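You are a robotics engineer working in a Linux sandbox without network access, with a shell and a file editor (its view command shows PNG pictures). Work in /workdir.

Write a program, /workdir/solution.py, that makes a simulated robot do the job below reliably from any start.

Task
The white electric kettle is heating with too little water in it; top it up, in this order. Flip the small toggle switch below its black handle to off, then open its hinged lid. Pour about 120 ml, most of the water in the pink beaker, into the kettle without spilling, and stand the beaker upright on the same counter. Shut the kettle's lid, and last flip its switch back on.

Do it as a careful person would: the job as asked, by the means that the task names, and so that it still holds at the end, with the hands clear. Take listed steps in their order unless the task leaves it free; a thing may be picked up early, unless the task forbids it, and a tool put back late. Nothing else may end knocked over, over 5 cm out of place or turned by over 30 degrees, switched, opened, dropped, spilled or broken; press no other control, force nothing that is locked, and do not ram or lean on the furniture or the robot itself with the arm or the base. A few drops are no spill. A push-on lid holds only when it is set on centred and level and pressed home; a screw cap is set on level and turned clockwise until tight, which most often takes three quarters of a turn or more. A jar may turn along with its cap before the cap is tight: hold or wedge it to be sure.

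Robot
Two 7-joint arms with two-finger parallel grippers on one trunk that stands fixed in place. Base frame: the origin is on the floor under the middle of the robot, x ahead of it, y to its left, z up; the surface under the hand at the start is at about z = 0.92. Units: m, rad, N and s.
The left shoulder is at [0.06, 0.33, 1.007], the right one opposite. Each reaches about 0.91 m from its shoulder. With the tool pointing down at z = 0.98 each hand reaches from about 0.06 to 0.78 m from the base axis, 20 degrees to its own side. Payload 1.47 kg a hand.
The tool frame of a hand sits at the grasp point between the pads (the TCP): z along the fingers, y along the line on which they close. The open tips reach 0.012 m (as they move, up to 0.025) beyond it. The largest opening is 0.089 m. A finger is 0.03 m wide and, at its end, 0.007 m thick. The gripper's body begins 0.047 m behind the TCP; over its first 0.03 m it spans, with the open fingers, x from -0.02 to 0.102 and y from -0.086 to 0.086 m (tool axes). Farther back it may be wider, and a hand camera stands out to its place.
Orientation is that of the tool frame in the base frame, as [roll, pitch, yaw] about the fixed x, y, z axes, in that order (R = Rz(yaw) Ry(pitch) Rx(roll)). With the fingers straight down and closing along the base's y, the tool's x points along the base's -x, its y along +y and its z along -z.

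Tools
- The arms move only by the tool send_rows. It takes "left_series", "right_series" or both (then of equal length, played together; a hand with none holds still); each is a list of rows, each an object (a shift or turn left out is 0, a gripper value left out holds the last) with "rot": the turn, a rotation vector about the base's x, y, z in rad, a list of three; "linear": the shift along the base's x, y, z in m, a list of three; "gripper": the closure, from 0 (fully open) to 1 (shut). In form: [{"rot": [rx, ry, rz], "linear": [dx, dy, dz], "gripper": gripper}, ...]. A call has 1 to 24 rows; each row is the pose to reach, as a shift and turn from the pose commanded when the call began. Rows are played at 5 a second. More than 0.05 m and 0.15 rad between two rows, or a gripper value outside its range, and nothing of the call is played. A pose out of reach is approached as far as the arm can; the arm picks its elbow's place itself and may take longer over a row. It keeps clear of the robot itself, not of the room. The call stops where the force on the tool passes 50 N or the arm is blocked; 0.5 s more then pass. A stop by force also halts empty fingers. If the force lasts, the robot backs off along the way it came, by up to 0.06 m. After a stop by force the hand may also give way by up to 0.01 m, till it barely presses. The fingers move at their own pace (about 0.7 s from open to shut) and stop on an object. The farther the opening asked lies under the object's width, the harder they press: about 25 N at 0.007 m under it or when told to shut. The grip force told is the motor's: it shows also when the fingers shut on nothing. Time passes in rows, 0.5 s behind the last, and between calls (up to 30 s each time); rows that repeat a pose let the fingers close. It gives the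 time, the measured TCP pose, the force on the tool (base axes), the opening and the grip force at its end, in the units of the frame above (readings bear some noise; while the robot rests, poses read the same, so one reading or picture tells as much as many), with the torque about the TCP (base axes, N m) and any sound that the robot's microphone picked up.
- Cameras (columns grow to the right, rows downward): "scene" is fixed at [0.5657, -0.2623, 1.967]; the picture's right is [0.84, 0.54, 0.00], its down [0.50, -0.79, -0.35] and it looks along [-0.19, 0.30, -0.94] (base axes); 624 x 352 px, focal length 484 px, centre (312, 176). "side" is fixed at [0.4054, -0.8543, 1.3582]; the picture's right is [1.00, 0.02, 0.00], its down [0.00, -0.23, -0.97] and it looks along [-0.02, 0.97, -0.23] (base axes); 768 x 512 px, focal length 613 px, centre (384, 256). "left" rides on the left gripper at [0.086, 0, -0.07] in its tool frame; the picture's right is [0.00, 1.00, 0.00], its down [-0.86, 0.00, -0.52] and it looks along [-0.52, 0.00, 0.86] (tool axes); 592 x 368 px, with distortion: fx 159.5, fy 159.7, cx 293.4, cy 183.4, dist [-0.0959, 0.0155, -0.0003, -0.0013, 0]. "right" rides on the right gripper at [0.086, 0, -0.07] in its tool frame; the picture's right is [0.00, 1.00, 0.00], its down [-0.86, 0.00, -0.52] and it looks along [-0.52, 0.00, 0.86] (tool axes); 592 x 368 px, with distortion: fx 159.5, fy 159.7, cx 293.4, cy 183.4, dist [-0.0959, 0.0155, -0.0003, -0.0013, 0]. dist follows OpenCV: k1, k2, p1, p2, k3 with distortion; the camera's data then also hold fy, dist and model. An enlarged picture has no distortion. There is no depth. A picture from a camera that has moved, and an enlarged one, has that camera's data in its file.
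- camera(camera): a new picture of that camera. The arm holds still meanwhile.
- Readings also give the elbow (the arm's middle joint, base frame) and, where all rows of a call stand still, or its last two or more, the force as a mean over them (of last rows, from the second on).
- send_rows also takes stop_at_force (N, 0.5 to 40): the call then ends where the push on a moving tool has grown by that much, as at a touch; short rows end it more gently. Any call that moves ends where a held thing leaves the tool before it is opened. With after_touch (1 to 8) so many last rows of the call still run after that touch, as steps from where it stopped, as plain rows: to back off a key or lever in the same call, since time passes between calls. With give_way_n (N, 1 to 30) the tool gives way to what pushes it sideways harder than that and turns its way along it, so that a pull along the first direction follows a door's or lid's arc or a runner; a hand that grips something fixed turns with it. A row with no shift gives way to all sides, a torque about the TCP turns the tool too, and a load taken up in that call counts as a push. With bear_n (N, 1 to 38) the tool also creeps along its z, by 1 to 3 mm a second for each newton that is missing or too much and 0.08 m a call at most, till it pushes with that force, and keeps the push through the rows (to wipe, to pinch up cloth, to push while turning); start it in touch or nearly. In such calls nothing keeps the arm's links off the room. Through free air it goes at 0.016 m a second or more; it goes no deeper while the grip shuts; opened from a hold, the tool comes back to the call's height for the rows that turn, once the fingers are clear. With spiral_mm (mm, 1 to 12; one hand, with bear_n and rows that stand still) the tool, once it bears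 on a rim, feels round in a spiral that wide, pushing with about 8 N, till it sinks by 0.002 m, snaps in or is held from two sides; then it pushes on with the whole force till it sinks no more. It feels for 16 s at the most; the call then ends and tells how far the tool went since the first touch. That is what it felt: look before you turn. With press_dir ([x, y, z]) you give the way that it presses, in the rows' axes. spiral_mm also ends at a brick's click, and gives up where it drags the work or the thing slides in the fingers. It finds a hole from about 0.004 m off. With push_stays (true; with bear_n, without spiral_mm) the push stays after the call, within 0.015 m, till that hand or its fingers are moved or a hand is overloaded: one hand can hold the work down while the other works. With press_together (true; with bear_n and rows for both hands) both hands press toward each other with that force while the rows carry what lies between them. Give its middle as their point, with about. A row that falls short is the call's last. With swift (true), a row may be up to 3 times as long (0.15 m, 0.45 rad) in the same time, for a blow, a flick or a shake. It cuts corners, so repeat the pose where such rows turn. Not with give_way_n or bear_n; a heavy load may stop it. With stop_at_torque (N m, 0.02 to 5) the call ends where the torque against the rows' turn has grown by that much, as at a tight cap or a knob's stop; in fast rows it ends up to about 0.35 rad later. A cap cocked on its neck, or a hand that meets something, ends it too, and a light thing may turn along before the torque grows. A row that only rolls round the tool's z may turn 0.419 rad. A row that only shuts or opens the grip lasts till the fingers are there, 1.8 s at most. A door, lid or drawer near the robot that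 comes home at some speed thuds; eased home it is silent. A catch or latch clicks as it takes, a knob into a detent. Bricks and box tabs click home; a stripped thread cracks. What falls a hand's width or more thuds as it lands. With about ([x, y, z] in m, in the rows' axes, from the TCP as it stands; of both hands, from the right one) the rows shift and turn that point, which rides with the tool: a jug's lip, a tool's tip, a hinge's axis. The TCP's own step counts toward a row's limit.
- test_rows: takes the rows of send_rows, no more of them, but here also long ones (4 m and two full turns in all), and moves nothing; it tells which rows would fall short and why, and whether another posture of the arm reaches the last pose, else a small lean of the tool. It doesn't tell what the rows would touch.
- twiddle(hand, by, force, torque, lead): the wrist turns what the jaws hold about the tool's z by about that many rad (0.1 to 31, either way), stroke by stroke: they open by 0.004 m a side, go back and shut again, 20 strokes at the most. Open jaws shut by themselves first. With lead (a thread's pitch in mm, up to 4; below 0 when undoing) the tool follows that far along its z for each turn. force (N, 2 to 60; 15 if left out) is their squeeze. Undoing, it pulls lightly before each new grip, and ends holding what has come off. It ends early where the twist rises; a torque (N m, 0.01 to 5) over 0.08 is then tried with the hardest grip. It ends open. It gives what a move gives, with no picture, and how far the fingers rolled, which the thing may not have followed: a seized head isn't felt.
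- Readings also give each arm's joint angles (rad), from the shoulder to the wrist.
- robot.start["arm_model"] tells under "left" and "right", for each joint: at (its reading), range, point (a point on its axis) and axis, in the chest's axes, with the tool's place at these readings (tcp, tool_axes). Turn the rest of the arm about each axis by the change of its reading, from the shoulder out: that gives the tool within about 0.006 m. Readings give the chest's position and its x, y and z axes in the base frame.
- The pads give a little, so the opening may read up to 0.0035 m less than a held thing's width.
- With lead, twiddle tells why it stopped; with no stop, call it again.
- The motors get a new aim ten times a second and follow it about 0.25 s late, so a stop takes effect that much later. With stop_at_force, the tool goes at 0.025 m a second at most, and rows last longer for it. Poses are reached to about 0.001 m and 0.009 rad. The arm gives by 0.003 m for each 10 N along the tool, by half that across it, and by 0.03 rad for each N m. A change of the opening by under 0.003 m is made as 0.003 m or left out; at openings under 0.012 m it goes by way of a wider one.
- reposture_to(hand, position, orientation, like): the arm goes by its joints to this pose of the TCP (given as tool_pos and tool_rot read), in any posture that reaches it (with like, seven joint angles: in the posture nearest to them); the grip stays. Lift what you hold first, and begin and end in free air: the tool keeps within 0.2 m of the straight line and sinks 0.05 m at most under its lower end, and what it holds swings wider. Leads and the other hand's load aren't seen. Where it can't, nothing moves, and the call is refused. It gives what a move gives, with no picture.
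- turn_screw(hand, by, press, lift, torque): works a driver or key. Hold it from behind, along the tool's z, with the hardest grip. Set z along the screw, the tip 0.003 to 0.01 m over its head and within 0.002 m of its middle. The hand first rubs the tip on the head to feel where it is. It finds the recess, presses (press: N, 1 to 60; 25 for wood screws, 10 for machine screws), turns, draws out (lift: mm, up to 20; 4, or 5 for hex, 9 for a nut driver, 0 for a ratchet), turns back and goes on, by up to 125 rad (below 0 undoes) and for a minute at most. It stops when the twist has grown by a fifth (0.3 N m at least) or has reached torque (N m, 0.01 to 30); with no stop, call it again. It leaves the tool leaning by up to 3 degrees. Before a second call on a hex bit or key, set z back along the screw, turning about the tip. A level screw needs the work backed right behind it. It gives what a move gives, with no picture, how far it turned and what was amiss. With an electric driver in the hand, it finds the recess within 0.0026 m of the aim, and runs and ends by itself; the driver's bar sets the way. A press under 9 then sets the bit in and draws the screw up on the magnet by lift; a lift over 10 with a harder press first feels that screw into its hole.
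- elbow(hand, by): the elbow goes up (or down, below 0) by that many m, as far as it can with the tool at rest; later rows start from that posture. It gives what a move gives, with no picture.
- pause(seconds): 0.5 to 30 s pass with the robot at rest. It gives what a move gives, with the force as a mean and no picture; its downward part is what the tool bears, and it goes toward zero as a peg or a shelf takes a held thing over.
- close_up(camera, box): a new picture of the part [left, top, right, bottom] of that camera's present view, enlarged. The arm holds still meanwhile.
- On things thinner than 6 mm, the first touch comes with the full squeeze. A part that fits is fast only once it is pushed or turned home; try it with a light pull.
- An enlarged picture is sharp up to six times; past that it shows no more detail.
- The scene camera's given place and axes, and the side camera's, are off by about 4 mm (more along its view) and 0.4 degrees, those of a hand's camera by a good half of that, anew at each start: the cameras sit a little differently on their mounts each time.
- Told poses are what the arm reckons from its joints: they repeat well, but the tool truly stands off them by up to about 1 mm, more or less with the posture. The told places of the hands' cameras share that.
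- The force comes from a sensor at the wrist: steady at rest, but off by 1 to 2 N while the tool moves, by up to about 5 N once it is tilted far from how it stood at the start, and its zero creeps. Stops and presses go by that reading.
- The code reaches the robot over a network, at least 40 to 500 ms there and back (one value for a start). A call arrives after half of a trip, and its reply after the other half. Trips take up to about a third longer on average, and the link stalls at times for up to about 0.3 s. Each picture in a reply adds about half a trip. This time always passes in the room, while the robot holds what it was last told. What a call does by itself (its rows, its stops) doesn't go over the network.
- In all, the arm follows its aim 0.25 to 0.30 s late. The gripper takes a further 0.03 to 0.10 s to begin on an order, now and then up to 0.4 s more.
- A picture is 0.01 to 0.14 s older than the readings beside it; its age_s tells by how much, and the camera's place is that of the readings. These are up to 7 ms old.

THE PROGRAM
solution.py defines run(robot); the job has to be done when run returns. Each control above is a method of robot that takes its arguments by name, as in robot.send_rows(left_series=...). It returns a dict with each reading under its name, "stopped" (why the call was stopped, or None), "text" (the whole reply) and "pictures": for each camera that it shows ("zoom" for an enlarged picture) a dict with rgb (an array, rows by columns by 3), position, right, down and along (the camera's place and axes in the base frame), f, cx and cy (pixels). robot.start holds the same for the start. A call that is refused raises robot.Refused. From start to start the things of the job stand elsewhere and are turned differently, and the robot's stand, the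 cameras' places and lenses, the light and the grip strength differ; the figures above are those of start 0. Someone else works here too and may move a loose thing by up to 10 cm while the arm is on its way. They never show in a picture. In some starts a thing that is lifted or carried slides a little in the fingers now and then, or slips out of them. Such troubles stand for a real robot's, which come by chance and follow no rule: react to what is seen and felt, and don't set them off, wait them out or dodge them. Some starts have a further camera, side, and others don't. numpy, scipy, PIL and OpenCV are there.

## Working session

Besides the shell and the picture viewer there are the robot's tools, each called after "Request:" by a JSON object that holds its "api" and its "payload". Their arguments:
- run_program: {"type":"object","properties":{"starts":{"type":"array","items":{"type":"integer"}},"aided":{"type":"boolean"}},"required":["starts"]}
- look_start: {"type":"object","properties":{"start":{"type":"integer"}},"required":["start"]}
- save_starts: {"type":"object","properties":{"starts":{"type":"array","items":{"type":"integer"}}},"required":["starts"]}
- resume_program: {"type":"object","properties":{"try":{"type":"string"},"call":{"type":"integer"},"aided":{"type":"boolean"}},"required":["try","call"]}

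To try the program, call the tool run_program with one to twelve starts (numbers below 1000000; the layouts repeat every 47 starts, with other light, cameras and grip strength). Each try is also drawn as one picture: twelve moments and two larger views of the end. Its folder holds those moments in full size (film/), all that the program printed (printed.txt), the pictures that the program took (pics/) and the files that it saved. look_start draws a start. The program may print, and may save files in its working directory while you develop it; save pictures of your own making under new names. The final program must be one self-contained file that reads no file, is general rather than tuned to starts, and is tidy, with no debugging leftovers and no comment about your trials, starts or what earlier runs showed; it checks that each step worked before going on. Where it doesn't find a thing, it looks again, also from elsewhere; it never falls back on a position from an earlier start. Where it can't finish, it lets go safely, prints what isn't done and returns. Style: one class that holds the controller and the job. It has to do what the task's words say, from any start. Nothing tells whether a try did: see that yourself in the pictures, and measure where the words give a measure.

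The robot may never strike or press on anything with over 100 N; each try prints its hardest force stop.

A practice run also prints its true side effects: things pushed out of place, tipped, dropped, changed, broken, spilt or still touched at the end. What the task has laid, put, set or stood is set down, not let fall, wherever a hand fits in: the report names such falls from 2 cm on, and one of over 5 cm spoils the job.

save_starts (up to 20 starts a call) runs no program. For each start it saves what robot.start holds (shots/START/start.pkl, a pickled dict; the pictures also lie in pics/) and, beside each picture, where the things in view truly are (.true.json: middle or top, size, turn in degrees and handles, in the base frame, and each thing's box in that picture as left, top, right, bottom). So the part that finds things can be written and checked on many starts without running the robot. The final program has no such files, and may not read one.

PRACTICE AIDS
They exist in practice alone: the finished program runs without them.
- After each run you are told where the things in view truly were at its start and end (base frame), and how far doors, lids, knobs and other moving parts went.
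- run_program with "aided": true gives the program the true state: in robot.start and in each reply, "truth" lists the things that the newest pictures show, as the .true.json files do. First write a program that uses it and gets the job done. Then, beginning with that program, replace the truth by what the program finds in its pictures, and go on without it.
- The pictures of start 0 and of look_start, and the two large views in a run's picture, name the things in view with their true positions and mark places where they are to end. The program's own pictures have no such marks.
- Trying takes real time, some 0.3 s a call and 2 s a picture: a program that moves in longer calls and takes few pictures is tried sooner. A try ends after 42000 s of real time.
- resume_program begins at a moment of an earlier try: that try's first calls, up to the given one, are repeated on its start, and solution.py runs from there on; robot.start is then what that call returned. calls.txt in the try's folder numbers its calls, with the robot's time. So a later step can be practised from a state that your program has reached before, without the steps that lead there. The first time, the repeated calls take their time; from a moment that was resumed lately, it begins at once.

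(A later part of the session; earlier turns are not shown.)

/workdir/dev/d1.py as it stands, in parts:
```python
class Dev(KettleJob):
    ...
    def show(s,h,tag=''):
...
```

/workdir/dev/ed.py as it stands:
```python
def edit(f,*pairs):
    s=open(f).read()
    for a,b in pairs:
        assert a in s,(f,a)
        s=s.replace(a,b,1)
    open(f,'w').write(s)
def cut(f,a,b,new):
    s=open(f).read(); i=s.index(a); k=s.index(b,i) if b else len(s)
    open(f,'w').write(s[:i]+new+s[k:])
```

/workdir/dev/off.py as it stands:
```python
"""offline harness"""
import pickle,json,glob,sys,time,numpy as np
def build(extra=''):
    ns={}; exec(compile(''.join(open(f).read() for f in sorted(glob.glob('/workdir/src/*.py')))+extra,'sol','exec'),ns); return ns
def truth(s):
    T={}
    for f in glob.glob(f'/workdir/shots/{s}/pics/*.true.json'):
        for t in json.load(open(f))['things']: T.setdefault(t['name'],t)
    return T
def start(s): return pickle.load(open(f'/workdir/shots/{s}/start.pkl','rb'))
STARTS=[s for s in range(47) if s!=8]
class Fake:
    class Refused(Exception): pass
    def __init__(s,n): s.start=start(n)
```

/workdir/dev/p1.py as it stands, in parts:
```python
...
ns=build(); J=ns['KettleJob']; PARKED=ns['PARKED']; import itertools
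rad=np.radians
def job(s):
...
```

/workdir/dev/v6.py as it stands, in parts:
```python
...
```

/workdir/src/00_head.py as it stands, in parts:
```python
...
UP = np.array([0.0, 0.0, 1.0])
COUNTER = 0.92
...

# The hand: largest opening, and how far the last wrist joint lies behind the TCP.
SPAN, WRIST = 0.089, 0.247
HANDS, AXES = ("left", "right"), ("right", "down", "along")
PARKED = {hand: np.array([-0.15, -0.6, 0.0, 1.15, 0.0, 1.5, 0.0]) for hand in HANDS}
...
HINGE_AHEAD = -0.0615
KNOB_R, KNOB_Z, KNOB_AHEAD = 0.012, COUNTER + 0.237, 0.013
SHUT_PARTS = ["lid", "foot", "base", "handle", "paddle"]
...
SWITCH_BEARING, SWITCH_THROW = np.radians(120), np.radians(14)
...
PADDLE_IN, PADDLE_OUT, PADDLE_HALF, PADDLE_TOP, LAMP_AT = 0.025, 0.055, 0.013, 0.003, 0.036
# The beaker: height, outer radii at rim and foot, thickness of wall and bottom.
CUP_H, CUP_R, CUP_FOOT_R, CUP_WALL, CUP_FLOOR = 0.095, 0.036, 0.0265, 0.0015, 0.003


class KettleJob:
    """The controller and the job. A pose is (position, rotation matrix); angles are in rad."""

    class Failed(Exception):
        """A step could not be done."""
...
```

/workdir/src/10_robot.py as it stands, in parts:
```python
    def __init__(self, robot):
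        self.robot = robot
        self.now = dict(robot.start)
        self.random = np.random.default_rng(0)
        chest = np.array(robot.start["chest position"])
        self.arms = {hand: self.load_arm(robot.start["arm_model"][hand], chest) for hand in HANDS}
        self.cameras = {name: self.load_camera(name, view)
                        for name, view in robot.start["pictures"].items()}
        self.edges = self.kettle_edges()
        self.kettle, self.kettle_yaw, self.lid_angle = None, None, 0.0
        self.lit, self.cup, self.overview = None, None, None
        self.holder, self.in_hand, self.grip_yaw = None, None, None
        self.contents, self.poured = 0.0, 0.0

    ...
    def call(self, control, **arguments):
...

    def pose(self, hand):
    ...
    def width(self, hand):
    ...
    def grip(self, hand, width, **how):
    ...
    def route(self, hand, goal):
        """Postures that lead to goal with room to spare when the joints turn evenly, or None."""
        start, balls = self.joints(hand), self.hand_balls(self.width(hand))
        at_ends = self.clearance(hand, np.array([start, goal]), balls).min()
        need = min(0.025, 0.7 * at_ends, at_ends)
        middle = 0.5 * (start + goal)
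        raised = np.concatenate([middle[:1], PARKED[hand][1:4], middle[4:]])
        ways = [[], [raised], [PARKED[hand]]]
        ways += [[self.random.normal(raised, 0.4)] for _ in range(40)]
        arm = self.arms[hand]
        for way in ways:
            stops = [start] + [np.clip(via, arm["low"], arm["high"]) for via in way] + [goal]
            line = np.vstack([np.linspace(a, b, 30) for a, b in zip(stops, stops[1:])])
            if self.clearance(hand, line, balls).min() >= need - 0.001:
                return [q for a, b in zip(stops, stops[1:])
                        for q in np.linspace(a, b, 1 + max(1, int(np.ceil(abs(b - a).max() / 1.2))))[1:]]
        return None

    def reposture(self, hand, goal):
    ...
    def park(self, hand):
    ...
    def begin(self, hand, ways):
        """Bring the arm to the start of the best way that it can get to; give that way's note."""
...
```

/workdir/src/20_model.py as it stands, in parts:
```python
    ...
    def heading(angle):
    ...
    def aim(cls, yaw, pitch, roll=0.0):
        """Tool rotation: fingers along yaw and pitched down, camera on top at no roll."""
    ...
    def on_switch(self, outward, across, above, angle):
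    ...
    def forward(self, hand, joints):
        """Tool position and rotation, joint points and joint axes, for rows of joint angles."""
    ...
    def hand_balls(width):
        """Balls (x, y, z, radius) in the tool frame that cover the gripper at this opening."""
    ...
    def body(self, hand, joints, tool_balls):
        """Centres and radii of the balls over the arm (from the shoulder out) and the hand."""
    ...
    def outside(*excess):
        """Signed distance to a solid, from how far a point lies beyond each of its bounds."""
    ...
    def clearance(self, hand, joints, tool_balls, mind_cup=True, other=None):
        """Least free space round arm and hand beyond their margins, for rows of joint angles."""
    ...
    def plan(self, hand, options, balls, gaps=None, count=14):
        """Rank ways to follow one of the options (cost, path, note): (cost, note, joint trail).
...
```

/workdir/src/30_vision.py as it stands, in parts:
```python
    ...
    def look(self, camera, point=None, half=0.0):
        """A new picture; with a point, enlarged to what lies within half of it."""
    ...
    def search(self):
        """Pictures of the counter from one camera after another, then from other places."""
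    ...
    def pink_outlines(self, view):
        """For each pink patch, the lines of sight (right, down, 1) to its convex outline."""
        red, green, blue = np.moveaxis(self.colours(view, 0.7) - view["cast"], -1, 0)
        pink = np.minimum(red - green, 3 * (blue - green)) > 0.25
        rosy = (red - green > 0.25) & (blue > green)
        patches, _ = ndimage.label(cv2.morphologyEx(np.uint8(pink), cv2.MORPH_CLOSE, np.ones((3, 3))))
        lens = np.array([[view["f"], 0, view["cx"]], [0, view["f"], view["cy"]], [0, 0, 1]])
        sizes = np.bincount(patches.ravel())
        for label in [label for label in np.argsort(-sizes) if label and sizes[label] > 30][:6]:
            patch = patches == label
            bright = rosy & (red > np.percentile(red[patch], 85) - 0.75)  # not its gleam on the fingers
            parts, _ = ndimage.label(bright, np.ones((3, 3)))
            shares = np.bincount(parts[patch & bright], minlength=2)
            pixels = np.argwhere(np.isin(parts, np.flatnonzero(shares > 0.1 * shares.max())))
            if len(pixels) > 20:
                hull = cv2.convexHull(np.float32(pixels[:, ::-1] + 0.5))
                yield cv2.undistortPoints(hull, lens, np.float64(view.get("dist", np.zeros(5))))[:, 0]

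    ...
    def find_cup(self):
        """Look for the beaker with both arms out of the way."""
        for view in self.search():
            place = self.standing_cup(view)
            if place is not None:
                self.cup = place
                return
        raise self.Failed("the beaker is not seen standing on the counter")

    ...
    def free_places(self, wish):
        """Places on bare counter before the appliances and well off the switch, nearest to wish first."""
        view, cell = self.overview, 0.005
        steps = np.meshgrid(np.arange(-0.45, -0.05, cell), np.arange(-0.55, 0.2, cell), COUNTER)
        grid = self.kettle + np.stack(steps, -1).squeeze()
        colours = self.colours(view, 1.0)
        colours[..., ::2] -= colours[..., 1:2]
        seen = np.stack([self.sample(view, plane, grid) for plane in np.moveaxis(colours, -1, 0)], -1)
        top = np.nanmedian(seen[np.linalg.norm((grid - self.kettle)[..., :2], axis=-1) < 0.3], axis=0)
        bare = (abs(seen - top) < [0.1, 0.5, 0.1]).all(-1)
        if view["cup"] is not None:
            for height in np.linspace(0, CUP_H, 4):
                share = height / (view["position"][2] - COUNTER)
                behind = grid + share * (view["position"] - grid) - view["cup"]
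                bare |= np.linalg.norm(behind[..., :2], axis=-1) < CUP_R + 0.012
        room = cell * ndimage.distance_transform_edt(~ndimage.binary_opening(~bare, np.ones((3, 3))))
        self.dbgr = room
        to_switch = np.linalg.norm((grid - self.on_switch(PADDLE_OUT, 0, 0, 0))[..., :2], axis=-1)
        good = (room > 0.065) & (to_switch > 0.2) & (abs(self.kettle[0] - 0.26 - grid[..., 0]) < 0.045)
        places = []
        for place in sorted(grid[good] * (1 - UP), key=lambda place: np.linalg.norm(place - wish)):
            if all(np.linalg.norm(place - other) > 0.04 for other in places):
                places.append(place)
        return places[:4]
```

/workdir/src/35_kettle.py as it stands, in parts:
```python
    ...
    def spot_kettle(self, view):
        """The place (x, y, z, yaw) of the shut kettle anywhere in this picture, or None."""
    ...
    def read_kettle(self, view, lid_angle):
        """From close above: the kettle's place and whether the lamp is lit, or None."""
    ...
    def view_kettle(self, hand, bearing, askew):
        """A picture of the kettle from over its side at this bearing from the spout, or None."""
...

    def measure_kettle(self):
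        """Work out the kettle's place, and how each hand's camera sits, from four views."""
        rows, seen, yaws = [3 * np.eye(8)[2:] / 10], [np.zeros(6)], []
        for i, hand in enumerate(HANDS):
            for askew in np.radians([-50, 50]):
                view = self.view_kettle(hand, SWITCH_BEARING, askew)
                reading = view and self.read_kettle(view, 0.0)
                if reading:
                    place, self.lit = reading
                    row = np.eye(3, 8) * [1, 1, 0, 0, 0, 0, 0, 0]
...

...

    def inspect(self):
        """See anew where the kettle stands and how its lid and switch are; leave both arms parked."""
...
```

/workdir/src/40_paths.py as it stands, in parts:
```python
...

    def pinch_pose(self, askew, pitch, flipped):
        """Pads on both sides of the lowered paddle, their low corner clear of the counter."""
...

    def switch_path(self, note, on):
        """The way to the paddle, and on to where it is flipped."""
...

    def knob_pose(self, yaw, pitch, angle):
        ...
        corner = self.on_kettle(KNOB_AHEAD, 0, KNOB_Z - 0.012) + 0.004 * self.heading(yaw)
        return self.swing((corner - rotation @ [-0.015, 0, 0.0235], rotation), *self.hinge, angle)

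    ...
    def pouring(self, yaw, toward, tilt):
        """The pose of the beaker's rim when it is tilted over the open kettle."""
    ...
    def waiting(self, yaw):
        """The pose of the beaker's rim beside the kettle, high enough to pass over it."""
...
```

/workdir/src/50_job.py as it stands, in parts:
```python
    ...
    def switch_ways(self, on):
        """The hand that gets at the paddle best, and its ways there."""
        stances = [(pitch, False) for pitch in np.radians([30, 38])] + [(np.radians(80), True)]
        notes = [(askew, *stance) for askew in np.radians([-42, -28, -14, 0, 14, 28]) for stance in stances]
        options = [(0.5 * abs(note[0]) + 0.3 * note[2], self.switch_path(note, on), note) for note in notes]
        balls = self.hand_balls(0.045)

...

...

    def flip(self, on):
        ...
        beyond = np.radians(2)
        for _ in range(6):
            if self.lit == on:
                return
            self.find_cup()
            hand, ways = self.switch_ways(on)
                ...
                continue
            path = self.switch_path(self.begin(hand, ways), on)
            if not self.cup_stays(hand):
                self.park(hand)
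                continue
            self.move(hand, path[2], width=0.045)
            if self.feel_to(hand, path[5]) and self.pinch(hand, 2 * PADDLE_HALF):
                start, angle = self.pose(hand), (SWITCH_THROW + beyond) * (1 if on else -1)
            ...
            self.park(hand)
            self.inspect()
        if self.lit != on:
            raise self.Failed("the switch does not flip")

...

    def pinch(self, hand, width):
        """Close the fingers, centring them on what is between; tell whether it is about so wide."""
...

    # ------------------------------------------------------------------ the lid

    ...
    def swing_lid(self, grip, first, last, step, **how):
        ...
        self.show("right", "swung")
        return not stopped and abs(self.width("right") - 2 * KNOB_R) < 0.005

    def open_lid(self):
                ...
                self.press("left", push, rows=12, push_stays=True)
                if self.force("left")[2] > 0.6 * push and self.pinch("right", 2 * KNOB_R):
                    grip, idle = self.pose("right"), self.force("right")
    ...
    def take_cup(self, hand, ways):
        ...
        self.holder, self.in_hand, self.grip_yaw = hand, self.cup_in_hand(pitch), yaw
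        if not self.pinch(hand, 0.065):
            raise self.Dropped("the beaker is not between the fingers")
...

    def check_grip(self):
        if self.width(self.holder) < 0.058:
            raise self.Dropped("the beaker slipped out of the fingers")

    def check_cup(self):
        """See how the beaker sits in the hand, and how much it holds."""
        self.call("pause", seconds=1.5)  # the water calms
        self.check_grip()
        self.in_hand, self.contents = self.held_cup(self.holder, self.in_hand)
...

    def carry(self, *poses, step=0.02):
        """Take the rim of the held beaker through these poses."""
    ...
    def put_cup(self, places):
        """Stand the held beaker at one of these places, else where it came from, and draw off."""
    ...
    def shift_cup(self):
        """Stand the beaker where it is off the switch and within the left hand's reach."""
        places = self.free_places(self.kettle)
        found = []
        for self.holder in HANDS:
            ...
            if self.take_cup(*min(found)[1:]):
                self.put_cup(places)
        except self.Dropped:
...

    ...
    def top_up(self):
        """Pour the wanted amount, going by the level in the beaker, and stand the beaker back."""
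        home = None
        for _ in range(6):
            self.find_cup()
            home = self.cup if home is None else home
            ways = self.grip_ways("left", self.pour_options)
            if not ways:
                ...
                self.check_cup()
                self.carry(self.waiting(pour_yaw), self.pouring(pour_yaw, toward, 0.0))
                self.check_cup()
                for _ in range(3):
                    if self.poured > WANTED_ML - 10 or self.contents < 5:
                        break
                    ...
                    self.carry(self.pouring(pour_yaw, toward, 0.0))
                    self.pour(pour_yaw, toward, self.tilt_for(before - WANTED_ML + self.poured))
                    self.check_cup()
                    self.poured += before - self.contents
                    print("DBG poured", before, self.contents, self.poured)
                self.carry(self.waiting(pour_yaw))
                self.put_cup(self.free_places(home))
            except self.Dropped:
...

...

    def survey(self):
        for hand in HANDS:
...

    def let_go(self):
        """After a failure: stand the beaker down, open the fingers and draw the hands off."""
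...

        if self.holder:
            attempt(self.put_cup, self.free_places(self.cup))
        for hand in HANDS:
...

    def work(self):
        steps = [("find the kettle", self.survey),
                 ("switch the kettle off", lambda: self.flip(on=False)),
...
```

```bash
cd /workdir; timeout 550 python dev/v6.py 2>&1 | sed -e 's/np.float64//g;s/array//g' | cut -c1-170
```

```text
0 [-0.3  -0.29] 4 [-0.3  -0.29] [-0.22 -0.23] sw left ((0.76), ([ 0., 38.])) pour ((0.57), ([-101.,   25.,  -75.,  -45.])) 0.3 1.8
1 [-0.17 -0.15] 4 [-0.23 -0.22] [-0.22 -0.23] sw left None pour ((0.6), ([-80.,  25., -75., -45.])) 0.2 1.6
2 [-0.21 -0.23] 4 [-0.22 -0.23] [-0.22 -0.23] sw left ((0.76), ([ 0., 38.])) pour ((0.57), ([-92.,  25., -75., -45.])) 0.3 2.0
3 [-0.18 -0.22] 4 [-0.22 -0.23] [-0.22 -0.23] sw left ((1.46), ([-14.,  38.])) pour ((0.56), ([-85.,  25., -75., -45.])) 0.3 1.8
4 [-0.2  -0.23] 4 [-0.22 -0.23] [-0.22 -0.23] sw left ((0.76), ([ 0., 38.])) pour ((0.61), ([-88.,  25., -75., -45.])) 0.2 1.5
5 [-0.3  -0.38] 4 [-0.3  -0.37] [-0.22 -0.23] sw left ((0.76), ([ 0., 38.])) pour ((0.56), ([-103.,   30.,  -75.,  -60.])) 0.3 1.7
6 [-0.25 -0.24] 4 [-0.25 -0.23] [-0.22 -0.23] sw left ((0.76), ([ 0., 38.])) pour ((0.56), ([-92.,  25., -75., -45.])) 0.3 1.9
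7 [-0.34 -0.19] 4 [-0.3  -0.18] [-0.22 -0.23] sw left ((1.16), ([ 0., 30.])) pour ((0.78), ([-100.,   25.,  -75.,  -45.])) 0.3 1.3
9 [-0.21 -0.27] 4 [-0.22 -0.27] [-0.22 -0.23] sw left ((0.76), ([ 0., 38.])) pour ((0.61), ([-88.,  25., -75., -45.])) 0.2 1.6
10 [-0.2 -0.3] 4 [-0.22 -0.3 ] [-0.22 -0.23] sw left ((0.76), ([ 0., 38.])) pour ((0.75), ([-74.,  30., -75., -60.])) 0.2 1.7
11 [-0.33 -0.14] 4 [-0.3  -0.13] [-0.22 -0.23] sw left ((1.21), ([14., 30.])) pour ((1.1), ([-95.,  25., -75., -45.])) 0.3 1.0
12 [-0.28 -0.2 ] 4 [-0.28 -0.2 ] [-0.22 -0.23] sw left ((0.76), ([ 0., 38.])) pour ((0.56), ([-95.,  25., -75., -45.])) 0.2 1.7
13 [-0.27 -0.22] 4 [-0.27 -0.22] [-0.22 -0.23] sw left ((0.76), ([ 0., 38.])) pour ((0.57), ([-93.,  25., -75., -45.])) 0.3 1.7
14 [-0.32 -0.25] 4 [-0.3  -0.25] [-0.22 -0.23] sw left ((0.76), ([ 0., 38.])) pour ((0.57), ([-101.,   25.,  -75.,  -45.])) 0.3 1.8
15 [-0.27 -0.33] 4 [-0.27 -0.32] [-0.23 -0.22] sw left ((0.76), ([ 0., 38.])) pour ((0.95), ([-74.,  30., -60., -75.])) 0.2 1.3
16 [-0.24 -0.18] 4 [-0.25 -0.2 ] [-0.22 -0.23] sw right ((1.82), ([-28.,  30.])) pour ((0.61), ([-84.,  25., -75., -45.])) 0.3 1.8
17 [-0.29 -0.09] 4 [-0.3  -0.11] [-0.22 -0.23] sw left ((1.43), ([14., 38.])) pour ((1.18), ([-88.,  25., -75., -45.])) 0.2 0.9
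18 [-0.17 -0.28] 4 [-0.22 -0.28] [-0.22 -0.23] sw left ((0.76), ([ 0., 38.])) pour ((0.67), ([-74.,  30., -75., -60.])) 0.3 1.7
19 [-0.22 -0.13] 4 [-0.28 -0.16] [-0.22 -0.23] sw left None pour ((0.57), ([-86.,  25., -75., -45.])) 0.2 1.5
20 [-0.28 -0.3 ] 4 [-0.28 -0.3 ] [-0.22 -0.23] sw left ((0.76), ([ 0., 38.])) pour ((0.57), ([-100.,   25.,  -75.,  -45.])) 0.2 1.6
21 [-0.19 -0.12] 4 [-0.27 -0.18] [-0.22 -0.23] sw left None pour ((0.56), ([-83.,  25., -75., -45.])) 0.2 1.7
22 [-0.19 -0.25] 4 [-0.22 -0.25] [-0.22 -0.23] sw left ((0.76), ([ 0., 38.])) pour ((0.56), ([-89.,  25., -75., -45.])) 0.3 1.9
23 [-0.2  -0.25] 4 [-0.22 -0.24] [-0.22 -0.23] sw left ((0.76), ([ 0., 38.])) pour ((0.56), ([-89.,  25., -75., -45.])) 0.3 2.1
24 [-0.26 -0.19] 4 [-0.26 -0.19] [-0.22 -0.23] sw left ((1.44), ([-14.,  38.])) pour ((0.61), ([-89.,  25., -75., -45.])) 0.2 1.7
25 [-0.21 -0.18] 4 [-0.24 -0.21] [-0.22 -0.23] sw left ((1.99), ([-28.,  38.])) pour ((0.61), ([-85.,  25., -75., -45.])) 0.2 1.6
26 [-0.29 -0.2 ] 4 [-0.29 -0.2 ] [-0.22 -0.23] sw left ((0.77), ([ 0., 38.])) pour ((0.61), ([-95.,  25., -75., -45.])) 0.2 1.6
27 [-0.19 -0.29] 4 [-0.22 -0.28] [-0.22 -0.23] sw left ((0.76), ([ 0., 38.])) pour ((0.6), ([-90.,  25., -75., -45.])) 0.2 1.5
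28 [-0.19 -0.34] 4 [-0.22 -0.34] [-0.22 -0.23] sw left ((0.75), ([ 0., 38.])) pour ((0.64), ([-75.,  25., -75., -45.])) 0.2 1.6
29 [-0.29 -0.36] 4 [-0.28 -0.36] [-0.22 -0.23] sw left ((0.76), ([ 0., 38.])) pour ((0.57), ([-105.,   25.,  -75.,  -45.])) 0.2 1.7
30 [-0.2  -0.14] 4 [-0.27 -0.18] [-0.22 -0.23] sw left None pour ((0.56), ([-88.,  25., -75., -45.])) 0.3 1.8
31 [-0.27 -0.19] 4 [-0.27 -0.19] [-0.22 -0.23] sw left ((1.44), ([-14.,  38.])) pour ((0.56), ([-94.,  25., -75., -45.])) 0.3 1.8
32 [-0.22 -0.29] 4 [-0.22 -0.29] [-0.22 -0.23] sw left ((0.76), ([ 0., 38.])) pour ((0.57), ([-98.,  25., -75., -45.])) 0.3 1.7
33 [-0.32 -0.16] 4 [-0.3  -0.16] [-0.22 -0.23] sw left ((1.18), ([14., 30.])) pour ((1.13), ([-93.,  30., -75., -60.])) 0.3 1.0
34 [-0.29 -0.12] 4 [-0.3  -0.13] [-0.22 -0.23] sw left ((1.7), ([28., 30.])) pour ((1.01), ([-91.,  25., -75., -45.])) 0.3 1.1
35 [-0.32 -0.18] 4 [-0.3  -0.18] [-0.22 -0.23] sw left ((1.18), ([-14.,  30.])) pour ((0.56), ([-101.,   25.,  -75.,  -45.])) 0.3 1.7
36 [-0.19 -0.32] 4 [-0.22 -0.32] [-0.22 -0.23] sw left ((0.76), ([ 0., 38.])) pour ((0.7), ([-75.,  30., -75., -60.])) 0.2 1.6
37 [-0.25 -0.33] 4 [-0.24 -0.33] [-0.22 -0.23] sw left ((0.76), ([ 0., 38.])) pour ((0.57), ([-99.,  25., -75., -45.])) 0.2 1.6
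38 [-0.32 -0.11] 4 [-0.3  -0.11] [-0.22 -0.23] sw right ((1.16), ([ 0., 38.])) pour None 0.3 0.5
39 [-0.26 -0.33] 4 [-0.26 -0.32] [-0.22 -0.23] sw left ((0.75), ([ 0., 38.])) pour ((0.61), ([-99.,  25., -75., -45.])) 0.2 1.7
40 [-0.28 -0.1 ] 4 [-0.3  -0.11] [-0.22 -0.23] sw left ((1.43), ([14., 38.])) pour ((0.79), ([-92.,  30., -75., -60.])) 0.2 1.2
41 [-0.29 -0.31] 4 [-0.28 -0.31] [-0.23 -0.22] sw left ((0.76), ([ 0., 38.])) pour ((0.96), ([-94.,  25., -60., -60.])) 0.2 1.1
42 [-0.24 -0.34] 4 [-0.24 -0.34] [-0.22 -0.23] sw left ((0.76), ([ 0., 38.])) pour ((0.57), ([-101.,   25.,  -75.,  -45.])) 0.2 1.7
43 [-0.3  -0.32] 4 [-0.3  -0.32] [-0.22 -0.23] sw left ((1.19), ([-14.,  30.])) pour ((0.67), ([-105.,   25.,  -75.,  -45.])) 0.2 1.1
44 [-0.23 -0.37] 4 [-0.23 -0.37] [-0.22 -0.23] sw left ((0.76), ([ 0., 38.])) pour ((0.58), ([-102.,   25.,  -75.,  -45.])) 0.2 1.4
45 [-0.33 -0.15] 4 [-0.3  -0.15] [-0.22 -0.23] sw left ((1.62), ([14., 30.])) pour ((0.64), ([-100.,   30.,  -75.,  -60.])) 0.2 1.4
46 [-0.31 -0.22] 4 [-0.3  -0.22] [-0.22 -0.23] sw left ((0.76), ([ 0., 38.])) pour ((0.56), ([-99.,  25., -75., -45.])) 0.2 1.7
```

```bash
cd /workdir; cat > solution.py <<'EOF'
def run(robot):
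    last=None
    for i in range(70):
        o=robot.pause(seconds=3)
        sw=[t['now'] for t in o.get('truth') or [] if t['name']=='electric kettle switch']
        heard=[l for l in o['text'].split('\n') if 'heard' in l]
        if (sw,heard)!=last: print(o['time_s'],sw,heard)
        last=(sw,heard)
        if sw and sw[0]<5: break
EOF
```

```text
(no output)
```

Request:
{"api": "run_program", "payload": {"starts": [3,64], "aided": true}}

```text
start 3: the program ran to its end; ended at 93 s after 25 calls; force stops 0; side effects: none; picture: runs/019_start3/film.png
truly, at the start (base frame, m): electric kettle switch middle [0.564, 0.063, 0.949], turned to 14.0 degrees (shut 0.0, open 14.0); electric kettle lid middle [0.661, 0.115, 1.135], turned to -0.0 degrees (shut 0.0, open 82.0); pink plastic beaker middle [0.485, -0.097, 0.968], turned -8.0 degrees; electric kettle middle [0.66, 0.087, 1.034], turned -90.0 degrees; street counter top [0.4, 0.25, 0.92], turned 90.0 degrees; mesh coffee filter middle [0.67, -0.35, 1.112], turned -150.0 degrees; coffee maker switch middle [0.587, -0.28, 0.942], turned to -0.0 degrees (shut 0.0, open 44.0); glass coffee jug middle [0.649, -0.362, 1.022], turned -150.0 degrees; bread roll middle [0.401, 0.145, 0.944]; bread roll middle [0.396, 0.218, 0.944]; coffee maker tank middle [0.67, -0.195, 1.036], turned -90.0 degrees; enamel plate middle [0.4, 0.18, 0.929], turned 90.0 degrees; drip coffee maker middle [0.675, -0.28, 1.08], turned -90.0 degrees
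truly, at the end (base frame, m): electric kettle switch middle [0.563, 0.063, 0.958], turned to 0.0 degrees (shut 0.0, open 14.0); electric kettle lid middle [0.661, 0.115, 1.135], turned to -0.0 degrees (shut 0.0, open 82.0); pink plastic beaker middle [0.485, -0.097, 0.968], turned -8.0 degrees; electric kettle middle [0.66, 0.087, 1.034], turned -90.0 degrees; street counter top [0.4, 0.25, 0.92], turned 90.0 degrees; mesh coffee filter middle [0.67, -0.35, 1.112], turned -150.0 degrees; coffee maker switch middle [0.587, -0.28, 0.942], turned to -0.0 degrees (shut 0.0, open 44.0); glass coffee jug middle [0.649, -0.362, 1.022], turned -150.0 degrees; bread roll middle [0.401, 0.145, 0.944]; bread roll middle [0.396, 0.218, 0.944]; coffee maker tank middle [0.67, -0.195, 1.036], turned -90.0 degrees; enamel plate middle [0.4, 0.18, 0.929], turned 90.0 degrees; drip coffee maker middle [0.675, -0.28, 1.08], turned -90.0 degrees
truly, parts that move: electric kettle switch turns from 0 (shut) to 14 (open) degrees: 14 at the start, 0 to 14 on the way, 0 at the end; electric kettle lid turns from 0 (shut) to 82 (open) degrees: -0 at the start, -0 to -0 on the way, -0 at the end; coffee maker switch turns from 0 (shut) to 44 (open) degrees: -0 at the start, -0 to -0 on the way, -0 at the end
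3.6 [14.0] []
92.8 [0.0] ['heard: click']

start 64: the program ran to its end; ended at 93 s after 24 calls; force stops 0; side effects: none; picture: runs/019_start64/film.png
truly, at the start (base frame, m): electric kettle switch middle [0.564, 0.013, 0.949], turned to 14.0 degrees (shut 0.0, open 14.0); electric kettle lid middle [0.661, 0.065, 1.135], turned to -0.0 degrees (shut 0.0, open 82.0); pink plastic beaker middle [0.374, -0.022, 0.968], turned 85.0 degrees; electric kettle middle [0.66, 0.037, 1.034], turned -90.0 degrees; street counter top [0.4, 0.2, 0.92], turned 90.0 degrees; bread roll middle [0.396, 0.168, 0.944]; bread roll middle [0.401, 0.095, 0.944]; enamel plate middle [0.4, 0.13, 0.929], turned 90.0 degrees
truly, at the end (base frame, m): electric kettle switch middle [0.563, 0.013, 0.958], turned to 0.0 degrees (shut 0.0, open 14.0); electric kettle lid middle [0.661, 0.065, 1.135], turned to -0.0 degrees (shut 0.0, open 82.0); pink plastic beaker middle [0.374, -0.022, 0.968], turned 85.0 degrees; electric kettle middle [0.66, 0.037, 1.034], turned -90.0 degrees; street counter top [0.4, 0.2, 0.92], turned 90.0 degrees; bread roll middle [0.396, 0.168, 0.944]; bread roll middle [0.401, 0.095, 0.944]; enamel plate middle [0.4, 0.13, 0.929], turned 90.0 degrees
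truly, parts that move: electric kettle switch turns from 0 (shut) to 14 (open) degrees: 14 at the start, 0 to 14 on the way, 0 at the end; electric kettle lid turns from 0 (shut) to 82 (open) degrees: -0 at the start, -0 to -0 on the way, -0 at the end
3.7 [14.0] []
93.1 [0.0] ['heard: click']
```

```bash
cd /workdir; head -57 runs/018_start1/calls.txt | awk '{printf "%s:%s %s | ", $1,$2,$4}'; echo; echo; head -31 runs/018_start2/calls.txt | awk '{printf "%s:%s %s | ", $1,$2,$4}'; echo; cat > dev/t.py <<'EOF'
import sys; sys.path.insert(0,'dev')
from p1 import *
globals().update({k:v for k,v in ns.items() if k.isupper()})
np.set_printoptions(suppress=True,linewidth=200,precision=3)
for s in 1,19,21,30,25,16:
  j=job(s); balls=j.hand_balls(.045); print(s,(j.cup-j.kettle)[:2])
  for hand in HANDS:
    notes=[(a,p,f) for a in rad([-70,-56,-42,-28,-14,0,14,28,42,56]) for p,f in[(rad(30),0),(rad(38),0),(rad(50),0),(rad(60),1),(rad(70),1),(rad(80),1),(rad(90),1)]]
    opts=[(0,j.switch_path(n,False),n) for n in notes]; G={}
    def gap(n,trail):
        (_, _), (tool, radii) = j.body(hand, trail, balls)
        c=(j.outside(np.linalg.norm((tool - j.cup)[..., :2], axis=-1) - CUP_R,tool[..., 2] - COUNTER - CUP_H)-radii).min()
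        k=j.clearance(hand,trail,balls,mind_cup=False).min(); G[n]=max(G.get(n,(-1,)),(min(c-.008,k),c,k)); return min(c,k)
    j.plan(hand,opts,balls,gap,count=8)
    print('  ',hand,[(np.degrees(n[:2]).round().astype(int).tolist(),round(g[1]*1e3),round(g[2]*1e3)) for n,g in sorted(G.items(),key=lambda x:-x[1][0])[:5]])
EOF
python dev/t.py
```

```text
1:1.8 reposture_to | 2:3.5 reposture_to | 3:5.3 reposture_to | 4:7.4 reposture_to | 5:9.6 reposture_to | 6:9.7 camera | 7:12.2 reposture_to | 8:12.3 close_up | 9:14.2 reposture_to | 10:14.4 close_up | 11:16.7 reposture_to | 12:18.6 reposture_to | 13:20.6 reposture_to | 14:20.7 close_up | 15:22.8 reposture_to | 16:24.7 reposture_to | 17:24.8 close_up | 18:27.3 reposture_to | 19:30.2 reposture_to | 20:30.3 camera | 21:30.5 camera | 22:34.2 send_rows | 23:36.2 reposture_to | 24:38.0 reposture_to | 25:38.1 close_up | 26:40.2 send_rows | 27:40.4 close_up | 28:42.6 send_rows | 29:42.7 close_up | 30:43.6 send_rows | 31:45.5 send_rows | 32:47.1 send_rows | 33:49.2 pause | 34:49.4 close_up | 35:52.9 send_rows | 36:55.0 pause | 37:55.1 close_up | 38:56.9 send_rows | 39:59.7 send_rows | 40:61.3 send_rows | 41:64.8 send_rows | 42:67.3 reposture_to | 43:69.2 reposture_to | 44:69.3 camera | 45:69.5 camera | 46:72.0 reposture_to | 47:73.9 reposture_to | 48:76.4 reposture_to | 49:76.5 camera | 50:76.7 camera | 51:76.9 camera | 52:78.3 send_rows | 53:82.3 send_rows | 54:84.1 send_rows | 55:86.8 send_rows | 56:89.2 send_rows | 57:91.4 send_rows | 

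1:2.3 reposture_to | 2:4.7 reposture_to | 3:6.6 reposture_to | 4:8.6 reposture_to | 5:10.5 reposture_to | 6:10.8 camera | 7:13.4 reposture_to | 8:13.7 close_up | 9:16.2 reposture_to | 10:16.5 close_up | 11:18.5 reposture_to | 12:20.4 reposture_to | 13:23.3 reposture_to | 14:23.6 close_up | 15:26.0 reposture_to | 16:28.7 reposture_to | 17:29.0 close_up | 18:31.4 reposture_to | 19:31.7 camera | 20:32.2 camera | 21:35.3 reposture_to | 22:37.4 reposture_to | 23:37.7 camera | 24:38.1 camera | 25:38.6 camera | 26:41.0 send_rows | 27:45.2 send_rows | 28:47.2 send_rows | 29:50.1 send_rows | 30:51.9 send_rows | 31:54.2 send_rows | 
1 [-0.167 -0.148]
   left [([-14, 70], 17, 3), ([-28, 70], 9, 1), ([-14, 60], 6, 6), ([-56, 38], 6, -3), ([-56, 30], 10, -3)]
   right [([-14, 70], 17, 3), ([-14, 60], 6, 6), ([-56, 38], 6, -3), ([-56, 30], 10, -3), ([-70, 38], 25, -6)]
19 [-0.219 -0.126]
   left [([-42, 60], 26, 5), ([-56, 60], 21, 1), ([-28, 70], 10, 1), ([-42, 70], 39, -1), ([-56, 38], 5, -3)]
   right [([42, 60], 26, 5), ([-42, 60], 26, 5), ([28, 60], 11, 5), ([-28, 60], 10, 5), ([-56, 60], 21, 1)]
21 [-0.186 -0.122]
   left [([-28, 70], 13, 1), ([-42, 70], 6, -1), ([-70, 30], 3, -7), ([-70, 38], 0, -6), ([-42, 60], -2, 5)]
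   right [([-28, 70], 13, 1), ([42, 70], 12, -1), ([-42, 70], 6, -1), ([-70, 30], 3, -7), ([-28, 60], 1, 5)]
30 [-0.2   -0.136]
   left [([-42, 60], 14, 5), ([-56, 60], 10, 1), ([-28, 70], 22, 1), ([-42, 70], 23, -1), ([-56, 70], 14, -3)]
   right [([-28, 60], 17, 5), ([42, 60], 16, 5), ([-42, 60], 14, 5), ([-56, 60], 10, 1), ([-28, 70], 22, 1)]
25 [-0.213 -0.179]
   left [([-28, 38], 24, 7), ([-14, 60], 31, 6), ([-42, 60], 46, 5), ([-14, 70], 35, 3), ([-42, 38], 34, 3)]
   right [([-28, 38], 24, 7), ([-28, 30], 15, 8), ([-14, 60], 31, 6), ([42, 60], 18, 5), ([-28, 60], 50, 5)]
16 [-0.236 -0.185]
   left [([-14, 38], 21, 9), ([-28, 38], 40, 7), ([-14, 60], 36, 6), ([0, 70], 22, 6), ([-42, 60], 66, 5)]
   right [([-14, 38], 21, 9), ([-28, 30], 30, 8), ([-28, 38], 40, 7), ([-14, 60], 36, 6), ([42, 60], 41, 5)]
```

```bash
cd /workdir; cat > dev/e.py <<'EOF'
import sys; sys.path.insert(0,'dev')
from ed import *
edit('src/10_robot.py',
('self.lit, self.cup, self.overview = None, None, None','self.lit, self.cup = None, None'),
('''                return [q for a, b in zip(stops, stops[1:])
                        for q in np.linspace(a, b, 1 + max(1, int(np.ceil(abs(b - a).max() / 1.2))))[1:]]
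        return None
''','''                return [joints for a, b in zip(stops, stops[1:]) for joints in self.legs(hand, a, b)]
        return None

    def legs(self, hand, start, goal):
        """Postures up to goal, so close together that the tool keeps near a line between them."""
        curve = self.forward(hand, np.linspace(start, goal, 9))[0]
        bow = np.linalg.norm(curve - np.linspace(curve[0], curve[-1], 9), axis=1).max()
        sag = curve[[0, -1], 2].min() - curve[:, 2].min()
        if abs(goal - start).max() < 2.6 and bow < 0.12 and sag < 0.03:
            return [goal]
        middle = 0.5 * (start + goal)
        return self.legs(hand, start, middle) + self.legs(hand, middle, goal)
'''))
edit('src/30_vision.py',
('''        """Look for the beaker with both arms out of the way."""
''',''),
('view, cell = self.overview, 0.005','view, cell = self.look("scene"), 0.005'),
('''        if view["cup"] is not None:
            for height in np.linspace(0, CUP_H, 4):
                share = height / (view["position"][2] - COUNTER)
                behind = grid + share * (view["position"] - grid) - view["cup"]
                bare |= np.linalg.norm(behind[..., :2], axis=-1) < CUP_R + 0.012
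''','''        for height in np.linspace(0, CUP_H, 4):  # what the beaker itself hides counts as bare
            share = height / (view["position"][2] - COUNTER)
            behind = grid + share * (view["position"] - grid) - self.cup
            bare |= np.linalg.norm(behind[..., :2], axis=-1) < CUP_R + 0.012
'''))
cut('src/35_kettle.py','    def measure_kettle','    def inspect','''    def measure_kettle(self, hand):
        """Work out the kettle's place, and how the hand's camera sits, from two views."""
        rows, seen, yaws = [0.3 * np.eye(5)[2:]], [np.zeros(3)], []
        for askew in np.radians([-50, 50, 0]):
            view = self.view_kettle(hand, SWITCH_BEARING, askew)
            reading = view and self.read_kettle(view, 0.0)
            if reading:
                place, self.lit = reading
                rows.append(np.hstack([np.eye(3, 2), -self.pose(hand)[1]]))
                seen.append(place[:3])
                yaws.append(place[3])
            if len(yaws) == 2:
                found = np.linalg.lstsq(np.vstack(rows), np.concatenate(seen), rcond=None)[0]
                self.kettle, self.kettle_yaw = np.append(found[:2], 0), np.mean(yaws)
                self.cameras[hand]["offset"] = found[2:]
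                print("DBG measured", found.round(4), np.degrees(self.kettle_yaw))
                return True
        self.park(hand)
        return False

    def find_kettle(self):
        self.park("right")
        for view in self.search():
            place = self.spot_kettle(view)
            if place is not None:
                self.kettle, self.kettle_yaw = place[:3] * (1 - UP), place[3]
                if any(self.measure_kettle(hand) for hand in HANDS):
                    return
                self.kettle = None
        raise self.Failed("the kettle is not to be seen")

''')
cut('src/40_paths.py','    def pinch_pose','    def switch_path','''    def pinch_pose(self, askew, pitch):
        """Pads on both sides of the lowered paddle, their low corner clear of the counter."""
        yaw = self.kettle_yaw + SWITCH_BEARING - np.pi + askew
        rotation = self.aim(yaw, pitch)
        corner = self.on_switch(0.042, 0, 0, SWITCH_THROW) + 0.002 * self.heading(yaw)
        corner[2] = COUNTER + 0.0105
        return corner - rotation @ PAD_CORNER, rotation

''')
edit('src/40_paths.py',('corner - rotation @ [-0.015, 0, 0.0235]','corner - rotation @ PAD_CORNER'))
edit('src/00_head.py',('''# The hand: largest opening, and how far the last wrist joint lies behind the TCP.
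SPAN, WRIST = 0.089, 0.247
''','''# The hand: largest opening, opening for small things, how far the last joint lies behind the TCP,
# and the lower corner of the pads in the tool frame.
SPAN, AJAR, WRIST = 0.089, 0.045, 0.247
PAD_CORNER = np.array([-0.015, 0, 0.0235])
'''))
cut('src/50_job.py','        stances = [','        balls = self.hand_balls(0.045)','''        stances = itertools.product(np.radians([-28, -14, 0, 14, 28]), np.radians([30, 38]))
        options = [(0.5 * abs(stance[0]), self.switch_path(stance, on), stance) for stance in stances]
''')
cut('src/50_job.py','    def pinch(self','    # ------------------------------------------------------------------ the lid','''    def pinch(self, hand, widths):
        """Close the fingers, centring them on what is between; tell whether they hold it."""
        self.grip(hand, widths[0] - 0.006, give_way_n=4)
        self.show(hand, "pinched")
        return self.holds(hand, widths)

    def holds(self, hand, widths):
        return widths[0] < self.width(hand) < widths[1]

''')
edit('src/50_job.py',
('self.pinch(hand, 2 * PADDLE_HALF)','self.pinch(hand, PADDLE_GRIP)'),
('abs(self.width("right") - 2 * KNOB_R) < 0.005','self.holds("right", KNOB_GRIP)'),
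('self.pinch("right", 2 * KNOB_R)','self.pinch("right", KNOB_GRIP)'),('self.pinch("right", 2 * KNOB_R)','self.pinch("right", KNOB_GRIP)'),
('self.pinch(hand, 0.065)','self.pinch(hand, CUP_GRIP)'),
('if self.width(self.holder) < 0.058:','if not self.holds(self.holder, CUP_GRIP):'),
('''        self.call("pause", seconds=1.5)  # the water calms
''',''),
('''            path = self.switch_path(self.begin(hand, ways), on)
''','''            if hand == "right":
                self.park("left")
            path = self.switch_path(self.begin(hand, ways), on)
'''),
('''            self.park(hand)
            self.inspect()
        if self.lit''','''            self.inspect()
        if self.lit'''),
('''        places = self.free_places(self.kettle)
''','''        self.park("left")
        places = self.free_places(self.kettle)
'''),
('''        home = None
        for _ in range(6):
            self.find_cup()
            home = self.cup if home is None else home
''','''        for _ in range(6):
            self.find_cup()
            places = self.free_places(self.cup)
'''),
('self.put_cup(self.free_places(home))','self.put_cup(places)'),
('''                self.carry(self.waiting(pour_yaw), self.pouring(pour_yaw, toward, 0.0))
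                self.check_cup()
''','''                self.carry(self.waiting(pour_yaw), self.pouring(pour_yaw, toward, 0.0))
                self.call("pause", seconds=1.5)
                self.check_cup()
'''),
('''self.poured))
                    self.check_cup()
''','''self.poured))
                    self.call("pause", seconds=1.5)
                    self.check_cup()
'''),
('self.put_cup, self.free_places(self.cup))','self.put_cup, [])'),
('("find the kettle", self.survey)','("find the kettle", self.find_kettle)'))
cut('src/50_job.py','    def survey','    def let_go','')
edit('src/00_head.py',('KNOB_R, KNOB_Z, KNOB_AHEAD = 0.012, COUNTER + 0.237, 0.013','KNOB_Z, KNOB_AHEAD = COUNTER + 0.237, 0.013'),
('''CUP_WALL, CUP_FLOOR = 0.095, 0.036, 0.0265, 0.0015, 0.003
''','''CUP_WALL, CUP_FLOOR = 0.095, 0.036, 0.0265, 0.0015, 0.003

# The openings between which the fingers have hold of each thing.
PADDLE_GRIP, KNOB_GRIP, CUP_GRIP = (0.021, 0.040), (0.019, 0.029), (0.059, 0.076)
'''))
for f in 'src/50_job.py',:
    s=open(f).read().replace('0.045','AJAR'); open(f,'w').write(s)
EOF
python dev/e.py; cat src/*.py dev/d1.py > solution.py; python -c "import solution"; grep -n "AJAR" src/50_job.py | wc -l
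```

```text
12
```

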